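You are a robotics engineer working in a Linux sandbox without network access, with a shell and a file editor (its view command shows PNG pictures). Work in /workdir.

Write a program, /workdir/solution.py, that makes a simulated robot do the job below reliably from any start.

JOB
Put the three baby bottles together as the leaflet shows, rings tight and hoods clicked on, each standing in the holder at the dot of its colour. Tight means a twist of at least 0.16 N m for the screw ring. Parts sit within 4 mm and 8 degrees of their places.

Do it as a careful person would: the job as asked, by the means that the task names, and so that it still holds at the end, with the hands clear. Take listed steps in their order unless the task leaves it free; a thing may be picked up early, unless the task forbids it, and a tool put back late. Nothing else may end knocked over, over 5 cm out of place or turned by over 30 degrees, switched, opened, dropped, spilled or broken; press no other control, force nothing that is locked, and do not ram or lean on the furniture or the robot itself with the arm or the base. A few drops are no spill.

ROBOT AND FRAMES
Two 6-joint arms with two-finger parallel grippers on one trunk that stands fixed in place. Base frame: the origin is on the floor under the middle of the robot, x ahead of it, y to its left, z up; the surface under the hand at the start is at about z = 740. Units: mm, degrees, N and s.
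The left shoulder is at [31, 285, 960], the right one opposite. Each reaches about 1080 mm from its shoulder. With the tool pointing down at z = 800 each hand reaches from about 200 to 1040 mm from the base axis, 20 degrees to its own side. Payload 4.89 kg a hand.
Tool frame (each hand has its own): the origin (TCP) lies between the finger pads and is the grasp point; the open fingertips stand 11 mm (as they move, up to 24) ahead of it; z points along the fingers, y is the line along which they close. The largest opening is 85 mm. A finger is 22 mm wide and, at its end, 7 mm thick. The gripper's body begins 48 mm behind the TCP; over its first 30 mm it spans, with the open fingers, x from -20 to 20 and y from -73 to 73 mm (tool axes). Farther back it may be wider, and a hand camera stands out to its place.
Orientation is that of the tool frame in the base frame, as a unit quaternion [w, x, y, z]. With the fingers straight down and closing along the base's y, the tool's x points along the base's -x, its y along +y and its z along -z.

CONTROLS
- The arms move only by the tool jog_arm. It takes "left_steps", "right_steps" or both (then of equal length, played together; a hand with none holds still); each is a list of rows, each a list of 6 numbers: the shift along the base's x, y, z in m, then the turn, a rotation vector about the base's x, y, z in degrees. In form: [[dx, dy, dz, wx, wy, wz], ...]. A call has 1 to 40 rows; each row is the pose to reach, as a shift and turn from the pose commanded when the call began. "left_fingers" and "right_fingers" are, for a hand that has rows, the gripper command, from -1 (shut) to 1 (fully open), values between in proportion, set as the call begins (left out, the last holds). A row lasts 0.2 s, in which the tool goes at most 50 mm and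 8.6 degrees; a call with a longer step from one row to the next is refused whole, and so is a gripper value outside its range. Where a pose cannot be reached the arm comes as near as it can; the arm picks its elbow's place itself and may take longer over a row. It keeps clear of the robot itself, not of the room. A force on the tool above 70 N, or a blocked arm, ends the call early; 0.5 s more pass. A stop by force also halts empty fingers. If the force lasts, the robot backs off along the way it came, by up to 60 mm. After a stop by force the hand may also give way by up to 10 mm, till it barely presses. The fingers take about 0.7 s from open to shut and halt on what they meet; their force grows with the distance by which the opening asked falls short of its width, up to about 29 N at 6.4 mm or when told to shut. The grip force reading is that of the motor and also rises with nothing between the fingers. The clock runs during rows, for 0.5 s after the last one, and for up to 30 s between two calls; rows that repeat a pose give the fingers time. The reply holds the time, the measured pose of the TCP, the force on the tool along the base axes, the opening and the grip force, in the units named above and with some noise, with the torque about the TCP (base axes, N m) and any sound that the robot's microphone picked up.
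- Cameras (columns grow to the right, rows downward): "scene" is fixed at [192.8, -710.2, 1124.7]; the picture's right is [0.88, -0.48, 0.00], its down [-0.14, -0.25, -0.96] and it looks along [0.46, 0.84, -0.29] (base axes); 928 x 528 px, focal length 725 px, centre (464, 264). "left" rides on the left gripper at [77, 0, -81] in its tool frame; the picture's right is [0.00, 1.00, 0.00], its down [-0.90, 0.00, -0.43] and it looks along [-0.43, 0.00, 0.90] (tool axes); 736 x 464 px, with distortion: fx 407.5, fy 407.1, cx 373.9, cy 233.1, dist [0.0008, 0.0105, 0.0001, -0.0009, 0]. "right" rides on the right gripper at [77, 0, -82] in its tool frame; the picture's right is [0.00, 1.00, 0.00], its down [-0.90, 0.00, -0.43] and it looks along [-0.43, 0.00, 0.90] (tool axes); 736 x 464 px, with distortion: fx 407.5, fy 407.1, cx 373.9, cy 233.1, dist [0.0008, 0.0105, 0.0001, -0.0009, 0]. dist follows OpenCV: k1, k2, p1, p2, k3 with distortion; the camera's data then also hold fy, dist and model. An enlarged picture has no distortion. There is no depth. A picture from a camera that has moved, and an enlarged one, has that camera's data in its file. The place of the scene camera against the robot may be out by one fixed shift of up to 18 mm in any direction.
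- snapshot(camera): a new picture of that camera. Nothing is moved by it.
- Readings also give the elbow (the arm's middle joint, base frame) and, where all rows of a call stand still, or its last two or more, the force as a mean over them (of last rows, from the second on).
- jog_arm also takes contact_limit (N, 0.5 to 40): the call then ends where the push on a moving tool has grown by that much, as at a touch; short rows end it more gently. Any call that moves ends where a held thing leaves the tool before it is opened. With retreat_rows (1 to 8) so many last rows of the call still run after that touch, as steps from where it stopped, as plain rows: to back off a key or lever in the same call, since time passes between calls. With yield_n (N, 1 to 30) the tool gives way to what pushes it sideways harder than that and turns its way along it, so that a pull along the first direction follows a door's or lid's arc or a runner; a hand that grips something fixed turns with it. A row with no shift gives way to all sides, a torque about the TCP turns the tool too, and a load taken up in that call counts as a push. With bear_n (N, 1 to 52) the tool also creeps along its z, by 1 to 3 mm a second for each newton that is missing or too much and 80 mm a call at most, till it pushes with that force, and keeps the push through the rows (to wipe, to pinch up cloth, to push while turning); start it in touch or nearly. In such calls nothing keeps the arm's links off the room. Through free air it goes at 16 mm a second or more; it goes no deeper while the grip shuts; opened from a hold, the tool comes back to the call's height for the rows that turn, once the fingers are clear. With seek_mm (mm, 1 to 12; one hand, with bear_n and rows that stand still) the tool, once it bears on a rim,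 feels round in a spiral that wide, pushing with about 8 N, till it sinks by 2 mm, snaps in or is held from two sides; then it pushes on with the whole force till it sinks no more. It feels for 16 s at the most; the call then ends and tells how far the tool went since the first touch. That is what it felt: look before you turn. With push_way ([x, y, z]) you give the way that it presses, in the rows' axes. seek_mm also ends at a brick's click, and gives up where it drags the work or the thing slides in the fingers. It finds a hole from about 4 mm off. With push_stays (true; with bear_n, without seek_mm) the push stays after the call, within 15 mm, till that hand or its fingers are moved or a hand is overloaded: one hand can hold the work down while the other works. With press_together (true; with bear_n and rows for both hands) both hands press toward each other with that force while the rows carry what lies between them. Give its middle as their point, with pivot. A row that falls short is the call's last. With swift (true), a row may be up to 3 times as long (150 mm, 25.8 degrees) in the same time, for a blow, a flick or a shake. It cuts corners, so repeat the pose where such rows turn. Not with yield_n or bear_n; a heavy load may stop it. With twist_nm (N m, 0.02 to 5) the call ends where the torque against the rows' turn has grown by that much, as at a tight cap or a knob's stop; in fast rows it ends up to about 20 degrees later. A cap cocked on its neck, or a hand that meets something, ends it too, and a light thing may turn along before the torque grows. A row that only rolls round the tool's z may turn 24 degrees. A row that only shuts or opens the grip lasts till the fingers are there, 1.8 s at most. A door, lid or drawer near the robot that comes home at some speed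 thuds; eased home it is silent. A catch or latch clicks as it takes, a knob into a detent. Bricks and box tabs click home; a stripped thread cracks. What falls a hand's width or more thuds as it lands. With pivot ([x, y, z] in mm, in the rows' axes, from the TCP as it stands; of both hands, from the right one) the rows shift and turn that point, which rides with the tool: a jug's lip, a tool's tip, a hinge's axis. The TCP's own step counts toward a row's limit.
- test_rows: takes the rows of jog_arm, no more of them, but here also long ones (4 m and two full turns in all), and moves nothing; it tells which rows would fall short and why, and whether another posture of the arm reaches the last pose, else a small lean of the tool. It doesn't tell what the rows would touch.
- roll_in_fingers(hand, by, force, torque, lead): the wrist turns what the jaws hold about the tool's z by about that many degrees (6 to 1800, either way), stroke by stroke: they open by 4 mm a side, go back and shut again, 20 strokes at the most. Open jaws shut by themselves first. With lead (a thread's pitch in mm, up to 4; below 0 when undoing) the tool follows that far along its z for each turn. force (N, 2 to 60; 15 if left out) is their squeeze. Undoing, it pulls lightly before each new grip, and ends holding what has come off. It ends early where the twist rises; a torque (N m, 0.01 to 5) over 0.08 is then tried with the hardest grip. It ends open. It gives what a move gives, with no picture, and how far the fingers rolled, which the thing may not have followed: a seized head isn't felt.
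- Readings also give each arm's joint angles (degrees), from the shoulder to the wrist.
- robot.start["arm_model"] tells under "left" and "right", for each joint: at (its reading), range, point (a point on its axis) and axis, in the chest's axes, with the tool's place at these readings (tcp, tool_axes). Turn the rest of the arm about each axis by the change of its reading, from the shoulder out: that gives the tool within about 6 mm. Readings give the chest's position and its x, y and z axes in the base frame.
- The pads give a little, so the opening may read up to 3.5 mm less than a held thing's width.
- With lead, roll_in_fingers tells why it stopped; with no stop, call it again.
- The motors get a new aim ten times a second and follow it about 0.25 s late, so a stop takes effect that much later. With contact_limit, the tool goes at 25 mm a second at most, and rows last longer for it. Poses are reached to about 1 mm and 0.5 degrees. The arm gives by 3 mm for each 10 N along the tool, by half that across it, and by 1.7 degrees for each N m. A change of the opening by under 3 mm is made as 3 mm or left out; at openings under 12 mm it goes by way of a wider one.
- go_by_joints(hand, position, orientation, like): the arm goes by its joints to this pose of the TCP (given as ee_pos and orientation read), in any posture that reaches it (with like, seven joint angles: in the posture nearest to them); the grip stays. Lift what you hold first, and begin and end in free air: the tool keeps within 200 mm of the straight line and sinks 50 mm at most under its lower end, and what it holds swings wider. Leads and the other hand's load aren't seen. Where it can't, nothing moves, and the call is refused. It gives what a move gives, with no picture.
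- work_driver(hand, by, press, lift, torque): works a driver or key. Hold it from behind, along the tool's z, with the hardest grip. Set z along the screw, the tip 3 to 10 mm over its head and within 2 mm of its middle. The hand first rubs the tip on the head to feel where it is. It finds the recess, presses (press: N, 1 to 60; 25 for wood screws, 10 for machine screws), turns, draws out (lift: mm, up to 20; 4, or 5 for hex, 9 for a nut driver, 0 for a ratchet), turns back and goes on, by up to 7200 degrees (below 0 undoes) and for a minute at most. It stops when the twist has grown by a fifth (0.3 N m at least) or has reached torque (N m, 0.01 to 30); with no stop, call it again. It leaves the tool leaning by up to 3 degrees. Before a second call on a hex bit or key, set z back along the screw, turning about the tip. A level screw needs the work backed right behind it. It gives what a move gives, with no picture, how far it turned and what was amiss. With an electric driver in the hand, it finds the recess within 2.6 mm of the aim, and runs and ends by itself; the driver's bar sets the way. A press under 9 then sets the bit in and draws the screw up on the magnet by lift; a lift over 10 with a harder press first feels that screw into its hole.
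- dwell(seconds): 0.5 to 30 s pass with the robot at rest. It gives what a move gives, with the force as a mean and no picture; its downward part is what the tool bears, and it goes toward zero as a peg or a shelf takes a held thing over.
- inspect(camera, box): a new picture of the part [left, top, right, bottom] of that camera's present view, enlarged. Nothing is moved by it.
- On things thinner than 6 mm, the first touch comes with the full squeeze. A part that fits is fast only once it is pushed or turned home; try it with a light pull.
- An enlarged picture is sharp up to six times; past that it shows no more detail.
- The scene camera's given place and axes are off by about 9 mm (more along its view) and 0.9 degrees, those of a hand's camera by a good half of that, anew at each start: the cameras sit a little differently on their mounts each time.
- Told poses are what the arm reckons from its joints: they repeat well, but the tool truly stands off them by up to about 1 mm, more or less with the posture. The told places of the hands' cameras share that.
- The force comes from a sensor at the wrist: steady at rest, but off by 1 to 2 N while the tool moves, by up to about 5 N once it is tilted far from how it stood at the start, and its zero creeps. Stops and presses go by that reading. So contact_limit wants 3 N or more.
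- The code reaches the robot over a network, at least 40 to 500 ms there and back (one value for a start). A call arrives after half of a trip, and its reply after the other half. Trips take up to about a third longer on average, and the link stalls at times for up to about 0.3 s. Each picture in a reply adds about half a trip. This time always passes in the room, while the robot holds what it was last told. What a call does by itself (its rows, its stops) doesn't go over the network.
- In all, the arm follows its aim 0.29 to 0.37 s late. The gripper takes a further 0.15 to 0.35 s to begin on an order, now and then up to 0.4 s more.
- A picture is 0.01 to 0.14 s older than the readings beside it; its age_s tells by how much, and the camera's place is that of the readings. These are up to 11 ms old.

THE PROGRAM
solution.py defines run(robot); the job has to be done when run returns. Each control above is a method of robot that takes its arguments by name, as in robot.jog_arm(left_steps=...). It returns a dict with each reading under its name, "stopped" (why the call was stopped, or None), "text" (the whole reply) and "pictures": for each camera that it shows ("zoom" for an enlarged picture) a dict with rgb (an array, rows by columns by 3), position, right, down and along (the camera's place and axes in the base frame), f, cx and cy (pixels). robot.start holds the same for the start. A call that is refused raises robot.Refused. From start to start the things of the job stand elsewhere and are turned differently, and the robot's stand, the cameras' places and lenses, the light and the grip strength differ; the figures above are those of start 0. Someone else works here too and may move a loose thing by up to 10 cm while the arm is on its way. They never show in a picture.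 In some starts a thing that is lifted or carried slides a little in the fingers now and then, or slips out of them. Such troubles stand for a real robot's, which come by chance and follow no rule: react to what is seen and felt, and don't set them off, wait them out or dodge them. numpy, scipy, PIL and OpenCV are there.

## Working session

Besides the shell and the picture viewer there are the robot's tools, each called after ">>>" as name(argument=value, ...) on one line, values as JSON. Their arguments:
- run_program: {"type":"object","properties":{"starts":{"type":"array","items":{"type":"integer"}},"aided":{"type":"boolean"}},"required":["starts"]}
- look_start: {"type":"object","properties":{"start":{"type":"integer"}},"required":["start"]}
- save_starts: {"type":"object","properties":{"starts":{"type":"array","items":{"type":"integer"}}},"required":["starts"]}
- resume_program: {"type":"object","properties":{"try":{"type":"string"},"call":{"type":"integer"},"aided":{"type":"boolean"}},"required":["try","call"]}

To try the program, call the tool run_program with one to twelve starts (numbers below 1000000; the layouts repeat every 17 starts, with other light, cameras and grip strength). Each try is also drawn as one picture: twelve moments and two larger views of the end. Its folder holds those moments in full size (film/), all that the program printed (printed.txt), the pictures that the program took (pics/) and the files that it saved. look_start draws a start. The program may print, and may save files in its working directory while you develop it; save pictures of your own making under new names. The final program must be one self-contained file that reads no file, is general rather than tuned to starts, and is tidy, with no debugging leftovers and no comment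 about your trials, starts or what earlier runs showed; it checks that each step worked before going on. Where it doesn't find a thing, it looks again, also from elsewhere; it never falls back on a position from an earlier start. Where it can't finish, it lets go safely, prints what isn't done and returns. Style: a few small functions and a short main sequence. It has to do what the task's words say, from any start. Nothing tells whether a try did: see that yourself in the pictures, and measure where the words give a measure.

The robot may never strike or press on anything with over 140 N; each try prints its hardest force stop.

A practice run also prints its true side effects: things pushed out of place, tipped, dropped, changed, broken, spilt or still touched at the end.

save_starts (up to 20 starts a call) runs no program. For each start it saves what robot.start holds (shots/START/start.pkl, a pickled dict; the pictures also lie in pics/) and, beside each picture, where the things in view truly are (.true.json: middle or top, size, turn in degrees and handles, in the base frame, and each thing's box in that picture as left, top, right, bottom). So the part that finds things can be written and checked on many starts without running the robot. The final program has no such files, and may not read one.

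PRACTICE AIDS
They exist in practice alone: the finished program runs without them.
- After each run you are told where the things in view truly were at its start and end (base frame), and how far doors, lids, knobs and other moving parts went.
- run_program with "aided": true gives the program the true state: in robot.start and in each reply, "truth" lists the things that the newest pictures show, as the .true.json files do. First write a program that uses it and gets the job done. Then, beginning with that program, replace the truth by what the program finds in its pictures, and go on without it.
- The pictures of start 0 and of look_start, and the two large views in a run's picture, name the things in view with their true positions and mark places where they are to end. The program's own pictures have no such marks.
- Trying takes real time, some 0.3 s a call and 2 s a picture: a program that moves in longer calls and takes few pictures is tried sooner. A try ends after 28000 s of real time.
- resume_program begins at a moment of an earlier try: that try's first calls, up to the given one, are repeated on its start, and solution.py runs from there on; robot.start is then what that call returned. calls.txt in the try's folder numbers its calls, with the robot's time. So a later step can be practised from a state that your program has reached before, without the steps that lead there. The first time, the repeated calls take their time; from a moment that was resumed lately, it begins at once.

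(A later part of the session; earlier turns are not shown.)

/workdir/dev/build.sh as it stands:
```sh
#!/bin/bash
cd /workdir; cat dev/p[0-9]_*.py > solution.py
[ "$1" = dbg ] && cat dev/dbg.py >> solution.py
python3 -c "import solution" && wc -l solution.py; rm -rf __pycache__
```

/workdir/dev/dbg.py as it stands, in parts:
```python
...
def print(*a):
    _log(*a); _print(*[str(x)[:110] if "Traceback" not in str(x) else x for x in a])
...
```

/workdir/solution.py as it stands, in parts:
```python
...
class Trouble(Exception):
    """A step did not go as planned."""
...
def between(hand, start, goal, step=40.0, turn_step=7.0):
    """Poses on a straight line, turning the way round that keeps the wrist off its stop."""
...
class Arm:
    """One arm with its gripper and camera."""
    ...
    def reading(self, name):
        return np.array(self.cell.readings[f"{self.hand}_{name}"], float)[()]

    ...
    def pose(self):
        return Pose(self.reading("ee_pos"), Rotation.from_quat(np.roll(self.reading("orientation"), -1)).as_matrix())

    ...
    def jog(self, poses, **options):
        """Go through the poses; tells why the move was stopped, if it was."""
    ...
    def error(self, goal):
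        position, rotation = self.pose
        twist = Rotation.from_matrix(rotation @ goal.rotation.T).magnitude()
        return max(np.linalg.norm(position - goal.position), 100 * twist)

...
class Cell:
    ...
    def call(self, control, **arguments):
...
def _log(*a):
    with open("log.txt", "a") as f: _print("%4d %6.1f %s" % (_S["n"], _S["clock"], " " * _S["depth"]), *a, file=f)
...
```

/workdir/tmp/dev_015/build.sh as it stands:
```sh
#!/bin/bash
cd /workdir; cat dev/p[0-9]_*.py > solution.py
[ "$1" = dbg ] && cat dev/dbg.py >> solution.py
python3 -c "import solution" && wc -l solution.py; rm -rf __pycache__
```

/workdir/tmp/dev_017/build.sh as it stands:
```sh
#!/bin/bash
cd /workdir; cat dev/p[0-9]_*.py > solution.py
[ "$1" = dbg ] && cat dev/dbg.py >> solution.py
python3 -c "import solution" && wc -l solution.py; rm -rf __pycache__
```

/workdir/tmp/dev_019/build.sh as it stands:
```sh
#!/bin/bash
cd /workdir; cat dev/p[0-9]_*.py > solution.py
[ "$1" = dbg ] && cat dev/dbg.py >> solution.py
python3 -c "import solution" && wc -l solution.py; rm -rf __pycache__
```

>>> run_program(starts=[103,104,112,116,117,124,125,126,127,128,131,132], aided=true)

```text
start 103: the program ran to its end; ended at 1547 s after 871 calls; force stops 0; side effects: none; picture: runs/021_start103/film.png
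truly, at the start (base frame, mm): bottle holder middle [619.0, 35.0, 767.0], turned -89.0 degrees; baby bottle middle [782.0, -92.0, 805.0], turned -80.0 degrees; vent insert middle [530.0, 132.0, 760.0], turned 101.0 degrees; bottle teat middle [487.0, -110.0, 768.0], turned -88.0 degrees; baby bottle middle [763.0, 346.0, 805.0], turned -69.0 degrees; vent insert middle [549.0, 369.0, 760.0], turned -73.0 degrees; bottle teat middle [504.0, 19.0, 768.0], turned 55.0 degrees; baby bottle middle [895.0, -225.0, 765.0], turned 93.0 degrees; vent insert middle [529.0, -55.0, 760.0], turned 82.0 degrees; bottle teat middle [477.0, -251.0, 764.0], turned 71.0 degrees; screw ring middle [626.0, 256.0, 759.0], turned 84.0 degrees; bottle hood middle [622.0, -152.0, 772.0], turned -69.0 degrees; screw ring middle [673.0, -319.0, 758.0], turned -86.0 degrees; bottle hood middle [766.0, 220.0, 772.0], turned 26.0 degrees; screw ring middle [633.0, 364.0, 759.0], turned 41.0 degrees; bottle hood middle [769.0, 93.0, 772.0], turned -8.0 degrees
truly, at the end (base frame, mm): bottle holder middle [621.0, 37.0, 767.0], turned -89.0 degrees; baby bottle middle [629.0, 124.0, 811.0], turned -94.0 degrees; baby bottle middle [630.0, 37.0, 811.0], turned -71.0 degrees; baby bottle middle [632.0, -50.0, 811.0], turned 74.0 degrees; bottle teat middle [632.0, -50.0, 886.0], turned 74.0 degrees; screw ring middle [629.0, 124.0, 865.0], turned -88.0 degrees; bottle hood middle [629.0, 124.0, 888.0], turned -104.0 degrees; screw ring middle [630.0, 37.0, 865.0], turned -170.0 degrees; bottle hood middle [630.0, 37.0, 888.0], turned 23.0 degrees; screw ring middle [632.0, -50.0, 865.0], turned -146.0 degrees; bottle hood middle [632.0, -50.0, 888.0], turned 11.0 degrees; cross handle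 middle [515.0, 645.0, 748.0], turned -70.0 degrees; valve shroud middle [600.0, 635.0, 757.0], turned -90.0 degrees; index cap middle [525.0, 730.0, 746.0], turned -90.0 degrees; base ring middle [600.0, 715.0, 744.0], turned -90.0 degrees; enamel tray middle [515.0, -755.0, 754.0], turned -90.0 degrees
The teal bottle, at its teat: the fingers missed the teat; looking again.
All three bottles are put together.

start 104: the program ran to its end; ended at 1692 s after 892 calls; force stops 0; side effects: none; picture: runs/021_start104/film.png
truly, at the start (base frame, mm): bottle holder middle [626.0, 140.0, 767.0], turned -90.0 degrees; baby bottle middle [781.0, -28.0, 805.0], turned -132.0 degrees; vent insert middle [479.0, 434.0, 755.0], turned 115.0 degrees; bottle teat middle [484.0, -208.0, 764.0], turned -55.0 degrees; baby bottle middle [728.0, 487.0, 805.0], turned 98.0 degrees; vent insert middle [527.0, 119.0, 760.0], turned 38.0 degrees; bottle teat middle [537.0, -47.0, 768.0], turned -25.0 degrees; baby bottle middle [779.0, -117.0, 805.0], turned 151.0 degrees; vent insert middle [518.0, 277.0, 760.0], turned -128.0 degrees; bottle teat middle [554.0, -225.0, 763.0], turned 18.0 degrees; screw ring middle [683.0, 326.0, 759.0], turned 144.0 degrees; bottle hood middle [694.0, -81.0, 772.0], turned 105.0 degrees; screw ring middle [620.0, -166.0, 759.0], turned 163.0 degrees; bottle hood middle [772.0, 317.0, 772.0], turned -172.0 degrees; screw ring middle [617.0, 427.0, 759.0], turned -113.0 degrees; bottle hood middle [736.0, 224.0, 772.0], turned -4.0 degrees
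truly, at the end (base frame, mm): bottle holder middle [626.0, 144.0, 767.0], turned -90.0 degrees; baby bottle middle [636.0, 230.0, 811.0], turned -103.0 degrees; baby bottle middle [634.0, 143.0, 811.0], turned 78.0 degrees; baby bottle middle [635.0, 57.0, 811.0], turned 134.0 degrees; bottle teat middle [634.0, 58.0, 886.0], turned 104.0 degrees; screw ring middle [636.0, 230.0, 865.0], turned -31.0 degrees; bottle hood middle [636.0, 230.0, 888.0], turned 136.0 degrees; screw ring middle [634.0, 143.0, 865.0], turned -27.0 degrees; bottle hood middle [634.0, 143.0, 888.0], turned -165.0 degrees; screw ring middle [635.0, 57.0, 865.0], turned 51.0 degrees; bottle hood middle [635.0, 57.0, 888.0], turned 44.0 degrees; enamel tray middle [515.0, -655.0, 754.0], turned -90.0 degrees; valve shroud middle [600.0, 735.0, 757.0], turned -90.0 degrees
The teal bottle, at its vent: the fingers missed the vent; looking again.
All three bottles are put together.

start 112: the program ran to its end; ended at 1406 s after 793 calls; force stops 0; side effects: none; picture: runs/021_start112/film.png
truly, at the start (base frame, mm): bottle holder middle [729.0, 75.0, 767.0], turned -87.0 degrees; baby bottle middle [856.0, -43.0, 805.0], turned -73.0 degrees; vent insert middle [662.0, 387.0, 760.0], turned 40.0 degrees; bottle teat middle [588.0, -114.0, 764.0], turned -102.0 degrees; baby bottle middle [841.0, 427.0, 805.0], turned -71.0 degrees; vent insert middle [646.0, 59.0, 760.0], turned 59.0 degrees; bottle teat middle [650.0, -32.0, 768.0], turned -6.0 degrees; baby bottle middle [882.0, -172.0, 805.0], turned 171.0 degrees; vent insert middle [624.0, 282.0, 760.0], turned -154.0 degrees; bottle teat middle [698.0, -272.0, 768.0], turned 108.0 degrees; screw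 ring middle [739.0, 276.0, 759.0], turned -87.0 degrees; bottle hood middle [749.0, -94.0, 772.0], turned -2.0 degrees; screw ring middle [776.0, -256.0, 759.0], turned -37.0 degrees; bottle hood middle [820.0, 257.0, 772.0], turned -178.0 degrees; screw ring middle [747.0, 422.0, 759.0], turned -60.0 degrees; bottle hood middle [835.0, 173.0, 772.0], turned -23.0 degrees
truly, at the end (base frame, mm): bottle holder middle [729.0, 75.0, 767.0], turned -87.0 degrees; baby bottle middle [734.0, 161.0, 811.0], turned -43.0 degrees; baby bottle middle [738.0, 75.0, 811.0], turned -83.0 degrees; baby bottle middle [743.0, -11.0, 811.0], turned 157.0 degrees; bottle teat middle [743.0, -11.0, 886.0], turned 107.0 degrees; screw ring middle [734.0, 161.0, 865.0], turned 102.0 degrees; bottle hood middle [734.0, 161.0, 888.0], turned 48.0 degrees; screw ring middle [738.0, 75.0, 865.0], turned 152.0 degrees; bottle hood middle [738.0, 75.0, 888.0], turned -175.0 degrees; screw ring middle [743.0, -11.0, 865.0], turned 114.0 degrees; bottle hood middle [743.0, -11.0, 888.0], turned 12.0 degrees; enamel tray middle [615.0, -705.0, 754.0], turned -90.0 degrees
All three bottles are put together.

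start 116: the program ran to its end; ended at 1702 s after 770 calls; force stops 0; side effects: none; picture: runs/021_start116/film.png
truly, at the start (base frame, mm): bottle holder middle [676.0, 40.0, 767.0], turned -90.0 degrees; baby bottle middle [790.0, -121.0, 805.0], turned -136.0 degrees; vent insert middle [558.0, 37.0, 760.0], turned 138.0 degrees; bottle teat middle [712.0, -263.0, 768.0], turned 92.0 degrees; baby bottle middle [805.0, 359.0, 805.0], turned 5.0 degrees; vent insert middle [576.0, 413.0, 755.0], turned 0.0 degrees; bottle teat middle [523.0, -289.0, 763.0], turned -82.0 degrees; baby bottle middle [821.0, -293.0, 805.0], turned 37.0 degrees; vent insert middle [579.0, 182.0, 760.0], turned 43.0 degrees; bottle teat middle [548.0, -96.0, 768.0], turned 49.0 degrees; screw ring middle [673.0, 242.0, 759.0], turned -17.0 degrees; bottle hood middle [681.0, -181.0, 772.0], turned -64.0 degrees; screw ring middle [656.0, -267.0, 759.0], turned 176.0 degrees; bottle hood middle [795.0, 240.0, 772.0], turned -90.0 degrees; screw ring middle [721.0, 345.0, 759.0], turned 56.0 degrees; bottle hood middle [839.0, 57.0, 772.0], turned 103.0 degrees
truly, at the end (base frame, mm): bottle holder middle [677.0, 41.0, 767.0], turned -90.0 degrees; baby bottle middle [686.0, 129.0, 811.0], turned -150.0 degrees; baby bottle middle [687.0, 41.0, 811.0], turned 4.0 degrees; bottle teat middle [686.0, -45.0, 886.0], turned -75.0 degrees; baby bottle middle [686.0, -45.0, 811.0], turned 41.0 degrees; screw ring middle [686.0, 129.0, 865.0], turned 171.0 degrees; bottle hood middle [686.0, 129.0, 888.0], turned -76.0 degrees; screw ring middle [687.0, 41.0, 865.0], turned 0.0 degrees; bottle hood middle [687.0, 41.0, 888.0], turned -76.0 degrees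; screw ring middle [686.0, -45.0, 865.0], turned -118.0 degrees; bottle hood middle [686.0, -45.0, 888.0], turned 117.0 degrees
All three bottles are put together.

start 117: the program ran to its end; ended at 1693 s after 859 calls; force stops 0; side effects: none; picture: runs/021_start117/film.png
truly, at the start (base frame, mm): bottle holder middle [621.0, 86.0, 767.0], turned -88.0 degrees; baby bottle middle [773.0, -84.0, 805.0], turned -50.0 degrees; vent insert middle [480.0, 419.0, 760.0], turned -31.0 degrees; bottle teat middle [786.0, -270.0, 764.0], turned 157.0 degrees; baby bottle middle [774.0, 437.0, 805.0], turned -164.0 degrees; vent insert middle [564.0, 320.0, 760.0], turned -89.0 degrees; bottle teat middle [476.0, -107.0, 763.0], turned 75.0 degrees; baby bottle middle [738.0, -179.0, 805.0], turned -141.0 degrees; vent insert middle [512.0, -5.0, 760.0], turned -179.0 degrees; bottle teat middle [584.0, -125.0, 768.0], turned -48.0 degrees; screw ring middle [633.0, 286.0, 759.0], turned -88.0 degrees; bottle hood middle [658.0, -90.0, 772.0], turned -162.0 degrees; screw ring middle [659.0, -223.0, 759.0], turned -173.0 degrees; bottle hood middle [715.0, 318.0, 772.0], turned 162.0 degrees; screw ring middle [693.0, 429.0, 759.0], turned 127.0 degrees; bottle hood middle [737.0, 215.0, 772.0], turned -165.0 degrees
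truly, at the end (base frame, mm): bottle holder middle [622.0, 84.0, 767.0], turned -88.0 degrees; baby bottle middle [628.0, 170.0, 811.0], turned -67.0 degrees; bottle teat middle [634.0, -3.0, 886.0], turned -79.0 degrees; baby bottle middle [631.0, 83.0, 811.0], turned -178.0 degrees; baby bottle middle [634.0, -2.0, 811.0], turned -156.0 degrees; screw ring middle [628.0, 170.0, 865.0], turned 100.0 degrees; bottle hood middle [628.0, 170.0, 888.0], turned 137.0 degrees; screw ring middle [631.0, 83.0, 865.0], turned 14.0 degrees; bottle hood middle [631.0, 83.0, 888.0], turned 167.0 degrees; screw ring middle [634.0, -2.0, 865.0], turned -65.0 degrees; bottle hood middle [634.0, -2.0, 888.0], turned -148.0 degrees; cross handle middle [515.0, 695.0, 748.0], turned -70.0 degrees; enamel tray middle [515.0, -705.0, 754.0], turned -90.0 degrees; valve shroud middle [600.0, 685.0, 757.0], turned -90.0 degrees
The yellow bottle, at its teat: the right arm was stopped in row 2 (right hand): the held thing left the tool;
The pink bottle, at its teat: the fingers missed the teat; looking again.
All three bottles are put together.

start 124: the program ran to its end; ended at 1863 s after 856 calls; force stops 0; side effects: none; picture: runs/021_start124/film.png
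truly, at the start (base frame, mm): bottle holder middle [676.0, 140.0, 767.0], turned -90.0 degrees; baby bottle middle [784.0, -38.0, 805.0], turned 14.0 degrees; vent insert middle [561.0, 239.0, 760.0], turned 162.0 degrees; bottle teat middle [597.0, 1.0, 768.0], turned -86.0 degrees; baby bottle middle [944.0, 378.0, 766.0], turned 92.0 degrees; vent insert middle [528.0, 455.0, 755.0], turned 11.0 degrees; bottle teat middle [616.0, -150.0, 768.0], turned -128.0 degrees; baby bottle middle [772.0, -182.0, 805.0], turned 87.0 degrees; vent insert middle [563.0, 326.0, 760.0], turned -177.0 degrees; bottle teat middle [568.0, -221.0, 764.0], turned -7.0 degrees; screw ring middle [687.0, 350.0, 759.0], turned -169.0 degrees; bottle hood middle [695.0, -60.0, 772.0], turned -90.0 degrees; screw ring middle [660.0, -217.0, 757.0], turned 6.0 degrees; bottle hood middle [805.0, 369.0, 772.0], turned -91.0 degrees; screw ring middle [676.0, 482.0, 759.0], turned -9.0 degrees; bottle hood middle [835.0, 230.0, 772.0], turned -123.0 degrees
truly, at the end (base frame, mm): bottle holder middle [676.0, 140.0, 767.0], turned -90.0 degrees; baby bottle middle [685.0, 226.0, 811.0], turned 44.0 degrees; baby bottle middle [687.0, 141.0, 811.0], turned -178.0 degrees; baby bottle middle [686.0, 53.0, 811.0], turned 72.0 degrees; bottle teat middle [686.0, 54.0, 886.0], turned 73.0 degrees; screw ring middle [685.0, 226.0, 865.0], turned 20.0 degrees; bottle hood middle [685.0, 226.0, 888.0], turned -61.0 degrees; screw ring middle [687.0, 141.0, 865.0], turned -76.0 degrees; bottle hood middle [687.0, 141.0, 888.0], turned -93.0 degrees; screw ring middle [686.0, 53.0, 865.0], turned 160.0 degrees; bottle hood middle [686.0, 53.0, 888.0], turned -124.0 degrees; enamel tray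 middle [565.0, -655.0, 754.0], turned -90.0 degrees; cross handle middle [565.0, 745.0, 748.0], turned -70.0 degrees
All three bottles are put together.

start 125: the program ran to its end; ended at 1725 s after 811 calls; force stops 0; side effects: none; picture: runs/021_start125/film.png
truly, at the start (base frame, mm): bottle holder middle [626.0, 90.0, 767.0], turned -90.0 degrees; baby bottle middle [785.0, -5.0, 805.0], turned 56.0 degrees; vent insert middle [619.0, 460.0, 755.0], turned 26.0 degrees; bottle teat middle [498.0, 214.0, 768.0], turned 180.0 degrees; baby bottle middle [780.0, 420.0, 805.0], turned -115.0 degrees; vent insert middle [539.0, 117.0, 760.0], turned 41.0 degrees; bottle teat middle [479.0, -82.0, 764.0], turned 21.0 degrees; baby bottle middle [783.0, -146.0, 805.0], turned 20.0 degrees; vent insert middle [714.0, 388.0, 760.0], turned -3.0 degrees; bottle teat middle [817.0, -217.0, 763.0], turned 148.0 degrees; screw ring middle [645.0, 290.0, 759.0], turned -90.0 degrees; bottle hood middle [620.0, -113.0, 772.0], turned 93.0 degrees; screw ring middle [626.0, -199.0, 759.0], turned 139.0 degrees; bottle hood middle [779.0, 290.0, 772.0], turned -142.0 degrees; screw ring middle [628.0, 362.0, 759.0], turned -68.0 degrees; bottle hood middle [759.0, 122.0, 772.0], turned 131.0 degrees
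truly, at the end (base frame, mm): bottle holder middle [627.0, 97.0, 767.0], turned -90.0 degrees; baby bottle middle [638.0, 183.0, 811.0], turned 44.0 degrees; baby bottle middle [636.0, 97.0, 811.0], turned -134.0 degrees; baby bottle middle [635.0, 11.0, 811.0], turned 2.0 degrees; bottle teat middle [635.0, 11.0, 886.0], turned 162.0 degrees; screw ring middle [638.0, 183.0, 865.0], turned 111.0 degrees; bottle hood middle [638.0, 183.0, 888.0], turned 75.0 degrees; screw ring middle [636.0, 97.0, 865.0], turned -55.0 degrees; bottle hood middle [636.0, 97.0, 888.0], turned -140.0 degrees; screw ring middle [635.0, 11.0, 865.0], turned 105.0 degrees; bottle hood middle [635.0, 11.0, 888.0], turned 162.0 degrees; cross handle middle [515.0, 695.0, 748.0], turned -70.0 degrees; enamel tray middle [515.0, -705.0, 754.0], turned -90.0 degrees; valve shroud middle [600.0, 685.0, 757.0], turned -90.0 degrees
All three bottles are put together.

start 126: the program ran to its end; ended at 1640 s after 820 calls; force stops 0; side effects: none; picture: runs/021_start126/film.png
truly, at the start (base frame, mm): bottle holder middle [673.0, 140.0, 767.0], turned -91.0 degrees; baby bottle middle [776.0, -42.0, 805.0], turned -115.0 degrees; vent insert middle [593.0, 478.0, 760.0], turned -39.0 degrees; bottle teat middle [585.0, -4.0, 768.0], turned -29.0 degrees; baby bottle middle [787.0, 468.0, 805.0], turned -120.0 degrees; vent insert middle [528.0, 313.0, 750.0], turned -16.0 degrees; bottle teat middle [578.0, 104.0, 768.0], turned 33.0 degrees; baby bottle middle [952.0, -148.0, 766.0], turned -105.0 degrees; vent insert middle [587.0, 396.0, 760.0], turned -62.0 degrees; bottle teat middle [535.0, -85.0, 768.0], turned 180.0 degrees; screw ring middle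 [697.0, 340.0, 759.0], turned -91.0 degrees; bottle hood middle [699.0, -65.0, 772.0], turned 99.0 degrees; screw ring middle [711.0, -194.0, 759.0], turned 1.0 degrees; bottle hood middle [827.0, 297.0, 772.0], turned -177.0 degrees; screw ring middle [695.0, 472.0, 759.0], turned 23.0 degrees; bottle hood middle [825.0, 173.0, 772.0], turned -138.0 degrees
truly, at the end (base frame, mm): bottle holder middle [674.0, 140.0, 767.0], turned -92.0 degrees; baby bottle middle [687.0, 225.0, 811.0], turned -89.0 degrees; baby bottle middle [684.0, 139.0, 811.0], turned -138.0 degrees; baby bottle middle [680.0, 53.0, 811.0], turned 9.0 degrees; bottle teat middle [680.0, 53.0, 886.0], turned 165.0 degrees; screw ring middle [687.0, 225.0, 865.0], turned 85.0 degrees; bottle hood middle [687.0, 225.0, 888.0], turned 132.0 degrees; screw ring middle [684.0, 139.0, 865.0], turned 173.0 degrees; bottle hood middle [684.0, 139.0, 888.0], turned -178.0 degrees; screw ring middle [680.0, 53.0, 865.0], turned -164.0 degrees; bottle hood middle [680.0, 53.0, 888.0], turned -125.0 degrees; enamel tray middle [565.0, -655.0, 754.0], turned -90.0 degrees
The pink bottle, at its bottle: the right arm was stopped in row 5 (right hand): the held thing left the tool;
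All three bottles are put together.

start 127: the program ran to its end; ended at 1559 s after 789 calls; force stops 0; side effects: none; picture: runs/021_start127/film.png
truly, at the start (base frame, mm): bottle holder middle [677.0, 152.0, 767.0], turned -92.0 degrees; baby bottle middle [767.0, -32.0, 805.0], turned -98.0 degrees; vent insert middle [633.0, 442.0, 760.0], turned -130.0 degrees; bottle teat middle [609.0, -87.0, 768.0], turned -146.0 degrees; baby bottle middle [825.0, 473.0, 805.0], turned 52.0 degrees; vent insert middle [562.0, 99.0, 760.0], turned -99.0 degrees; bottle teat middle [550.0, -212.0, 763.0], turned 133.0 degrees; baby bottle middle [801.0, -128.0, 805.0], turned -43.0 degrees; vent insert middle [595.0, 383.0, 760.0], turned 132.0 degrees; bottle teat middle [538.0, -97.0, 768.0], turned -158.0 degrees; screw ring middle [722.0, 333.0, 759.0], turned -115.0 degrees; bottle hood middle [688.0, -49.0, 772.0], turned -92.0 degrees; screw ring middle [614.0, -167.0, 759.0], turned 178.0 degrees; bottle hood middle [804.0, 347.0, 772.0], turned -92.0 degrees; screw ring middle [741.0, 462.0, 759.0], turned -123.0 degrees; bottle hood middle [789.0, 185.0, 772.0], turned 83.0 degrees
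truly, at the end (base frame, mm): bottle holder middle [678.0, 152.0, 767.0], turned -92.0 degrees; baby bottle middle [691.0, 238.0, 811.0], turned -71.0 degrees; baby bottle middle [686.0, 152.0, 811.0], turned 34.0 degrees; bottle teat middle [683.0, 66.0, 886.0], turned -139.0 degrees; baby bottle middle [684.0, 66.0, 811.0], turned -61.0 degrees; screw ring middle [691.0, 238.0, 865.0], turned 54.0 degrees; bottle hood middle [691.0, 238.0, 888.0], turned -66.0 degrees; screw ring middle [686.0, 152.0, 865.0], turned -13.0 degrees; bottle hood middle [686.0, 152.0, 888.0], turned -95.0 degrees; screw ring middle [684.0, 66.0, 865.0], turned 46.0 degrees; bottle hood middle [684.0, 66.0, 888.0], turned 18.0 degrees; enamel tray middle [565.0, -655.0, 754.0], turned -90.0 degrees
The yellow bottle, at its ring: the fingers missed the yellow ring; looking again.
All three bottles are put together.

start 128: the program ran to its end; ended at 1606 s after 877 calls; force stops 0; side effects: none; picture: runs/021_start128/film.png
truly, at the start (base frame, mm): bottle holder middle [623.0, 147.0, 767.0], turned -91.0 degrees; baby bottle middle [738.0, 4.0, 805.0], turned -34.0 degrees; vent insert middle [574.0, 497.0, 760.0], turned -18.0 degrees; bottle teat middle [498.0, 152.0, 768.0], turned -41.0 degrees; baby bottle middle [761.0, 456.0, 805.0], turned 163.0 degrees; vent insert middle [478.0, 440.0, 754.0], turned -165.0 degrees; bottle teat middle [602.0, -114.0, 768.0], turned 49.0 degrees; baby bottle middle [773.0, -137.0, 805.0], turned -26.0 degrees; vent insert middle [467.0, 298.0, 755.0], turned -83.0 degrees; bottle teat middle [726.0, -218.0, 763.0], turned -168.0 degrees; screw ring middle [639.0, 366.0, 759.0], turned 12.0 degrees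; bottle hood middle [660.0, -23.0, 772.0], turned 91.0 degrees; screw ring middle [610.0, -199.0, 759.0], turned -39.0 degrees; bottle hood middle [745.0, 346.0, 772.0], turned -91.0 degrees; screw ring middle [648.0, 483.0, 759.0], turned -126.0 degrees; bottle hood middle [780.0, 247.0, 772.0], turned -128.0 degrees
truly, at the end (base frame, mm): bottle holder middle [672.0, 193.0, 767.0], turned -92.0 degrees; baby bottle middle [684.0, 278.0, 811.0], turned -21.0 degrees; baby bottle middle [683.0, 191.0, 811.0], turned 146.0 degrees; baby bottle middle [679.0, 106.0, 811.0], turned -45.0 degrees; bottle teat middle [678.0, 106.0, 886.0], turned -20.0 degrees; screw ring middle [684.0, 278.0, 865.0], turned 121.0 degrees; bottle hood middle [684.0, 278.0, 888.0], turned 118.0 degrees; screw ring middle [683.0, 191.0, 865.0], turned -169.0 degrees; bottle hood middle [683.0, 191.0, 888.0], turned -94.0 degrees; screw ring middle [679.0, 106.0, 865.0], turned 42.0 degrees; bottle hood middle [679.0, 106.0, 888.0], turned -72.0 degrees; enamel tray middle [515.0, -655.0, 754.0], turned -90.0 degrees; cross handle middle [515.0, 745.0, 748.0], turned -70.0 degrees; valve shroud middle [600.0, 735.0, 757.0], turned -90.0 degrees
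The teal bottle, at its bottle: the holder is not where it was; looking again.
All three bottles are put together.

start 131: the program ran to its end; ended at 1542 s after 855 calls; force stops 0; side effects: none; picture: runs/021_start131/film.png
truly, at the start (base frame, mm): bottle holder middle [675.0, 137.0, 767.0], turned -89.0 degrees; baby bottle middle [830.0, -31.0, 805.0], turned -58.0 degrees; vent insert middle [531.0, 492.0, 755.0], turned -46.0 degrees; bottle teat middle [564.0, -22.0, 768.0], turned -29.0 degrees; baby bottle middle [761.0, 431.0, 805.0], turned -135.0 degrees; vent insert middle [521.0, 243.0, 750.0], turned 78.0 degrees; bottle teat middle [688.0, -108.0, 768.0], turned 49.0 degrees; baby bottle middle [839.0, -293.0, 765.0], turned -178.0 degrees; vent insert middle [549.0, 167.0, 760.0], turned 84.0 degrees; bottle teat middle [562.0, -148.0, 768.0], turned 157.0 degrees; screw ring middle [688.0, 338.0, 759.0], turned -89.0 degrees; bottle hood middle [702.0, -39.0, 772.0], turned 79.0 degrees; screw ring middle [690.0, -216.0, 758.0], turned -52.0 degrees; bottle hood middle [818.0, 353.0, 772.0], turned 99.0 degrees; screw ring middle [681.0, 472.0, 759.0], turned 93.0 degrees; bottle hood middle [821.0, 211.0, 772.0], turned 164.0 degrees
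truly, at the end (base frame, mm): bottle holder middle [675.0, 138.0, 767.0], turned -89.0 degrees; baby bottle middle [682.0, 224.0, 811.0], turned -44.0 degrees; baby bottle middle [685.0, 137.0, 811.0], turned -149.0 degrees; baby bottle middle [686.0, 53.0, 811.0], turned -164.0 degrees; bottle teat middle [686.0, 53.0, 886.0], turned 138.0 degrees; screw ring middle [682.0, 224.0, 865.0], turned 97.0 degrees; bottle hood middle [682.0, 224.0, 888.0], turned 18.0 degrees; screw ring middle [685.0, 137.0, 865.0], turned -139.0 degrees; bottle hood middle [685.0, 137.0, 888.0], turned 107.0 degrees; screw ring middle [686.0, 53.0, 865.0], turned -96.0 degrees; bottle hood middle [686.0, 53.0, 888.0], turned 167.0 degrees; enamel tray middle [565.0, -655.0, 754.0], turned -90.0 degrees
The pink bottle, at its bottle: the right arm was stopped in row 7 (right hand): the held thing left the tool;
All three bottles are put together.

start 132: the program ran to its end; ended at 1453 s after 775 calls; force stops 0; side effects: none; picture: runs/021_start132/film.png
truly, at the start (base frame, mm): bottle holder middle [726.0, 132.0, 767.0], turned -90.0 degrees; baby bottle middle [853.0, 39.0, 805.0], turned -55.0 degrees; vent insert middle [618.0, 239.0, 760.0], turned -75.0 degrees; bottle teat middle [571.0, 13.0, 763.0], turned 89.0 degrees; baby bottle middle [923.0, 571.0, 765.0], turned 161.0 degrees; vent insert middle [614.0, 436.0, 760.0], turned 39.0 degrees; bottle teat middle [623.0, 79.0, 768.0], turned 180.0 degrees; baby bottle middle [880.0, -120.0, 805.0], turned 134.0 degrees; vent insert middle [632.0, 163.0, 760.0], turned 51.0 degrees; bottle teat middle [591.0, -130.0, 768.0], turned 11.0 degrees; screw ring middle [746.0, 331.0, 759.0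], turned -90.0 degrees; bottle hood middle [723.0, -73.0, 772.0], turned -122.0 degrees; screw ring middle [724.0, -166.0, 759.0], turned 19.0 degrees; bottle hood middle [813.0, 341.0, 772.0], turned 0.0 degrees; screw ring middle [768.0, 469.0, 759.0], turned -98.0 degrees; bottle hood middle [871.0, 255.0, 772.0], turned 83.0 degrees
truly, at the end (base frame, mm): bottle holder middle [726.0, 133.0, 767.0], turned -90.0 degrees; baby bottle middle [736.0, 219.0, 811.0], turned -42.0 degrees; bottle teat middle [737.0, 47.0, 886.0], turned 28.0 degrees; baby bottle middle [737.0, 133.0, 811.0], turned 149.0 degrees; baby bottle middle [737.0, 47.0, 811.0], turned 119.0 degrees; screw ring middle [736.0, 219.0, 865.0], turned 93.0 degrees; bottle hood middle [736.0, 219.0, 888.0], turned -92.0 degrees; screw ring middle [737.0, 133.0, 865.0], turned -128.0 degrees; bottle hood middle [737.0, 133.0, 888.0], turned -2.0 degrees; screw ring middle [737.0, 47.0, 865.0], turned 74.0 degrees; bottle hood middle [737.0, 47.0, 888.0], turned 80.0 degrees; enamel tray middle [615.0, -655.0, 754.0], turned -90.0 degrees
All three bottles are put together.
```

```bash
cd /workdir; cp -r dev tmp/dev_021; python3 - <<'E'
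import re,glob,collections
for f in sorted(glob.glob('runs/021_start*/log.txt')):
    L=open(f).read().splitlines(); out=[]; cur=None
    for l in L:
        m=re.search(r'lower_(soft|rigid) \w+ <(?:\w+ )?(\w+) \[',l)
        if m: cur=m[2]; out.append(' | '+cur[0]); continue
        m=re.search(r'approach .*short (\S+)',l)
        if m and cur: out.append('N' if m[1]=='None' else '%.1f'%float(m[1]))
        m=re.search(r'seen <.* s([\d.]+).*snug ([\d.]+)',l)
        if m and cur: out.append('(%s%s)'%(m[2][1:],'!' if 'REJECT' in l else '')); cur=None
        if '!!' in l: cur=None
    rings=[];tot=0;tw=[]
    for l in L:
        if 'steady_bottle' in l and '=' not in l: 
            rings.append([0,[]])
        m=re.search(r'= stroke_ring \((\S+) (\S+)\)',l)
        if m:
            rings[-1][0]+=float(m[1])
            if float(m[2]): rings[-1][1].append(m[2][1:])
    print(f[14:17],' '.join(out)); print('     rings',' '.join('%d:%s'%(a,','.join(b)) for a,b in rings), L[-1][-14:])
E
```

```text
103  | b 24.3 -0.2 (.73)  | b 24.7 23.8 25.4 0.0 (.65)  | b 24.2 24.5 25.1 24.2 26.2 -0.1 (.59)  | v 4.9 (.81)  | v 6.2 (.89)  | v 5.1 (.83)  | t N N (.46)  | t N N (.55)  | t N N (.57)  | r -0.4 (.59)  | r -0.1 (.55)  | r -0.4 (.61)  | h 3.1 N (.72)  | h 2.5 N (.52)  | h N N (.67)
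     rings 530:.23,.26 531:.26,.28 534:.24,.26 .1  END cpu 67
104  | b 26.2 25.7 27.2 24.0 24.7 0.0 (.55)  | b 24.5 24.8 24.6 25.6 25.8 0.1 (.67)  | b 24.8 25.0 24.7 0.0 (.45)  | v 5.8 (.75)  | v 5.4 (.76)  | v 5.6 (.78)  | t N N (.57)  | t N N (.62)  | t N N (.61)  | r 9.0 3.3 (.65)  | r 9.2 -0.2 (.55)  | r -0.4 (.56)  | h N N (.69)  | h N N (.63)  | h 2.6 N (.69)
     rings 532:.25,.29 534:.29,.27 532:.24,.27 .8  END cpu 58
112  | b 24.7 24.2 25.8 25.1 25.6 25.9 0.0 (.57)  | b 23.7 0.3 (.69)  | b 0.3 (.52)  | v 4.9 (.89)  | v 5.0 (.92)  | v 5.1 (.93)  | t N N (.66)  | t N N (.61)  | t N N (.57)  | r -0.4 (.66)  | r -0.4 (.58)  | r -0.4 (.66)  | h N N (.71)  | h N 1.6 (.52)  | h N 1.9 (.67)
     rings 532:.23,.29 533:.25,.28 532:.25,.28 .7  END cpu 57
116  | b 0.0 (.67)  | b 24.5 0.1 (.67)  | b 23.8 -0.2 (.44)  | v 6.3 (.89)  | v 6.1 (.90)  | v 5.3 (.89)  | t N N (.67)  | t N N (.63)  | t N N (.60)  | r -0.5 (.60)  | r -0.5 (.59)  | r 8.4 -0.5 (.67)  | h N N (.79)  | h N N (.65)  | h N 2.5 (.72)
     rings 533:.27,.29 536:.29,.30 534:.28,.26 .4  END cpu 48
117  | b 35.2 10.9 (.61)  | b 0.1 (.62)  | b 0.5 (.61)  | v 4.8 (.93)  | v 5.9 (.92)  | v 5.2 (.92)  | t N N (.64)  | t N N (.59)  | t N N (.58)  | r -0.5 (.66)  | r -0.4 (.54)  | r -0.3 (.70)  | h N N (.68)  | h N N (.50)  | h N 2.9 (.65)
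     rings 533:.29,.30 534:.28,.27 532:.27,.28 .6  END cpu 65
124  | b 23.8 23.3 24.6 24.2 0.1 (.65)  | b -0.2 (.63)  | b -0.1 (.48)  | v 5.0 (.84)  | v 5.6 (.86)  | v 5.3 (.86)  | t N N (.64)  | t N N (.60)  | t N N (.57)  | r -0.3 (.58)  | r -0.5 (.52)  | r -0.2 (.62)  | h 2.0 6.6 (.70)  | h N 2.2 (.55)  | h N 1.0 (.69)
     rings 531:.25,.25 532:.27,.30 534:.31,.29 .2  END cpu 54
125  | b 24.9 24.7 25.3 0.1 (.63)  | b 0.0 (.66)  | b 0.0 (.53)  | v 4.5 (.94)  | v 5.3 (.94)  | v 5.2 (.93)  | t N N (.55)  | t N N (.63)  | t N N (.54)  | r -0.2 (.66)  | r -0.2 (.57)  | r -0.3 (.68)  | h N N (.60)  | h N N (.56)  | h N N (.63)
     rings 533:.26,.28 534:.17,.30,.28 534:.17,.30,.31 .3  END cpu 54
126  | b -0.1 (.49)  | b 4.3 (.65)  | b 24.3 24.2 -0.0 (.51)  | v 5.9 (.79)  | v 4.9 (.79)  | v 5.6 (.79)  | t N N (.64)  | t N N (.66)  | t 2.7 N (.64)  | r -0.6 (.62)  | r -0.2 (.53)  | r -0.2 (.57)  | h N N (.78)  | h N N (.54)  | h N 1.9 (.69)
     rings 533:.26,.26 534:.25,.25 531:.24,.28 .1  END cpu 55
127  | b 0.1 (.55)  | b 0.0 (.68)  | b 0.0 (.55)  | v 4.6 (.93)  | v 5.2 (.92)  | v 5.7 (.93)  | t N N (.60)  | t N N (.57)  | t N N (.57)  | r -0.4 (.67)  | r -0.5 (.58)  | r -0.4 (.65)  | h N 0.7 (.68)  | h N N (.51)  | h N 0.5 (.59)
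     rings 535:.28,.27 535:.31,.29 532:.23,.28 .4  END cpu 48
128  | b 24.0 0.2 (.71)  | b -0.1 (.66)  | b 25.0 24.5 26.6 0.3 (.58)  | v 5.3 (.94)  | v 5.7 (.94)  | v 5.6 (.94)  | t N N (.64)  | t N N (.60)  | t N N (.55)  | r -0.4 (.66)  | r -1.7 (.57)  | r -0.5 (.66)  | h N 2.3 (.66)  | h 2.2 7.0 (.59)  | h N N (.72)
     rings 532:.20,.27 532:.26,.29 532:.26,.29 .9  END cpu 66
131  | b -0.1 (.60)  | b 0.2 (.73)  | b  | v 5.2 (.72)  | v 5.6 (.70)  | v 5.1 (.72)  | t N N (.59)  | t N N (.67)  | t N N (.66)  | r -0.5 (.59)  | r -0.4 (.53)  | r -0.2 (.55)  | h N N (.74)  | h 9.8 N (.56)  | h N N (.68)
     rings 533:.25,.32 532:.19,.31 534:.30,.27 .1  END cpu 58
132  | b 25.1 -0.1 (.63)  | b 0.1 (.68)  | b -0.2 (.49)  | v 5.5 (.91)  | v 5.8 (.91)  | v 5.2 (.93)  | t N N (.65)  | t N N (.70)  | t N N (.59)  | r -0.5 (.62)  | r 5.8 (.60)  | r -0.2 (.57)  | h N 2.6 (.75)  | h 3.3 8.3 (.48)  | h N N (.70)
     rings 535:.31,.31 533:.27,.28 532:.25,.30 .0  END cpu 51
```

View /workdir/runs/021_start128/film.png

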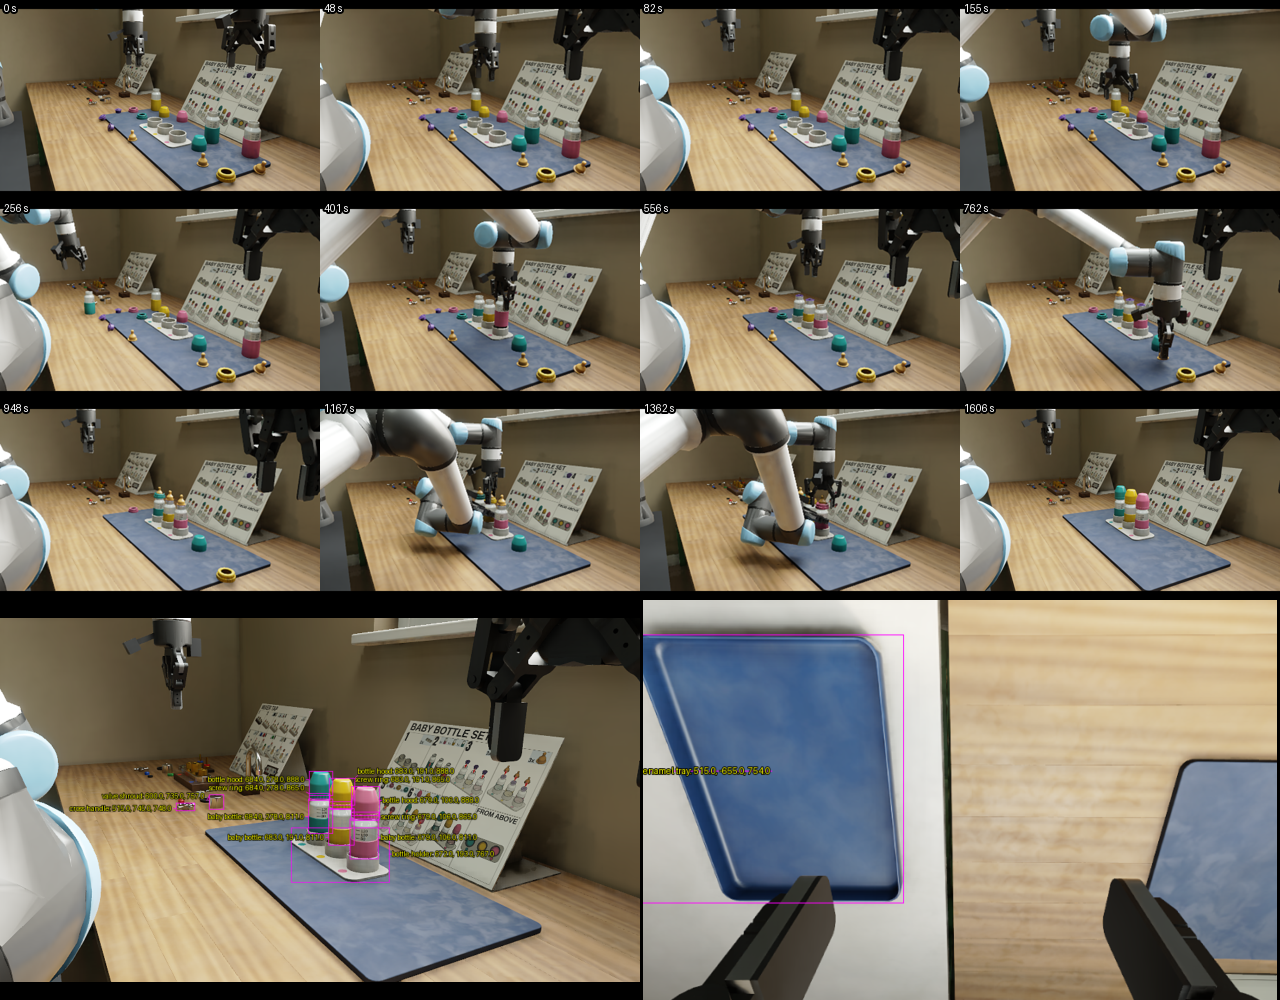

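```bash
cd /workdir; grep -oh "heard[^']*" runs/0{17,19,21}_start*/log.txt | sort | uniq -c; python3 - <<'E'
import re,glob,collections
d=collections.defaultdict(list)
for f in sorted(glob.glob('runs/0[12][791]_start*/log.txt')):
    L=open(f).read().splitlines()
    for i,l in enumerate(L):
        m=re.search(r'lower_\w+ \w+ <(?:\w+ )?(\w+) \[',l)
        if m and m[1]!='bottle' and '!!' not in l:
            s=re.search(r'seen <.* s([\d.]+).*snug ([\d.]+) shift \[(.*?)\]',L[i-1])
            if s: d[m[1]].append((float(s[2]),float(s[1]),'R' if 'REJECT' in L[i-1] else ''))
for k,v in d.items(): print(k,len(v),'rejected',sum(bool(x[2]) for x in v),[x for x in sorted(v)[:6]], sorted(x[1] for x in v)[:6])
E
grep -h "REJECT" runs/021_start*/log.txt | cut -c1-190; grep -c "look_at_seat" runs/021_start*/log.txt | tr '\n' ' '
```

```text
     66 heard: snap
      3 heard: thud
vent 71 rejected 4 [(0.41, 0.86, ''), (0.43, 0.85, ''), (0.46, 0.83, ''), (0.46, 0.85, 'R'), (0.47, 0.81, 'R'), (0.47, 0.86, '')] [0.65, 0.71, 0.72, 0.73, 0.75, 0.76]
teat 67 rejected 0 [(0.4, 1.0, ''), (0.42, 1.0, ''), (0.43, 1.0, ''), (0.45, 1.0, ''), (0.47, 1.0, ''), (0.47, 1.0, '')] [0.98, 0.99, 1.0, 1.0, 1.0, 1.0]
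ring 66 rejected 1 [(0.29, 0.71, ''), (0.31, 0.84, ''), (0.32, 0.74, ''), (0.32, 0.77, ''), (0.32, 0.79, ''), (0.33, 0.84, '')] [0.64, 0.69, 0.71, 0.72, 0.73, 0.73]
hood 70 rejected 0 [(0.28, 0.91, ''), (0.3, 0.48, ''), (0.31, 0.42, ''), (0.38, 0.9, ''), (0.4, 0.42, ''), (0.4, 0.62, '')] [0.42, 0.42, 0.44, 0.47, 0.48, 0.55]
 365  686.9     seen <pink bottle [676.9  54.4 756. ] t0 s0.80 [err [-2.1 -0.6  0. ] true tilt 0]> snug 0.50 shift [-3.9  0.4  0. ] REJECT
runs/021_start103/log.txt:0 runs/021_start104/log.txt:0 runs/021_start112/log.txt:0 runs/021_start116/log.txt:0 runs/021_start117/log.txt:0 runs/021_start124/log.txt:0 runs/021_start125/log.txt:0 runs/021_start126/log.txt:0 runs/021_start127/log.txt:0 runs/021_start128/log.txt:0 runs/021_start131/log.txt:2 runs/021_start132/log.txt:0 grep: runs/017_start*/log.txt: No such file or directory
```

```bash
cd /workdir; cat > dev/drop.py <<'E'

# ================= DEV ONLY: let go of parts in mid-carry to practise recovery
PATIENCE = 9
_slide = Arm.slide
_D = {"rng": None, "n": 0}
def _sl(self, goal, step=40.0):
    if _D["rng"] is None: _D["rng"] = np.random.default_rng(int(abs(self.cell.robot.start["left_ee_pos"][0]) * 10) + SEED)
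    if self.held and _D["n"] < 5 and self.error(goal) > 30 and _D["rng"].random() < 0.065:
        _D["n"] += 1
        poses = between(self.hand, self.aim, goal, step); k = int(_D["rng"].integers(len(poses)))
        if k: self.jog(poses[:k])
        _log("DROP", self.held, self.pose.position)
        self.jog(poses[k:k + 3], **{f"{self.hand}_fingers": float(min(85, self.gap + 10) / 42.5 - 1)})
        self.cell.call("dwell", seconds=1)
        self.gap = self.reading("finger_gap"); name = str(self.held); self.held = None
        raise Trouble(f"DROPPED {name}")
    _slide(self, goal, step)
Arm.slide = _sl
SEED = 0
E
dev/build.sh dbg; cat dev/drop.py >> solution.py
```

```text
1738 solution.py
```

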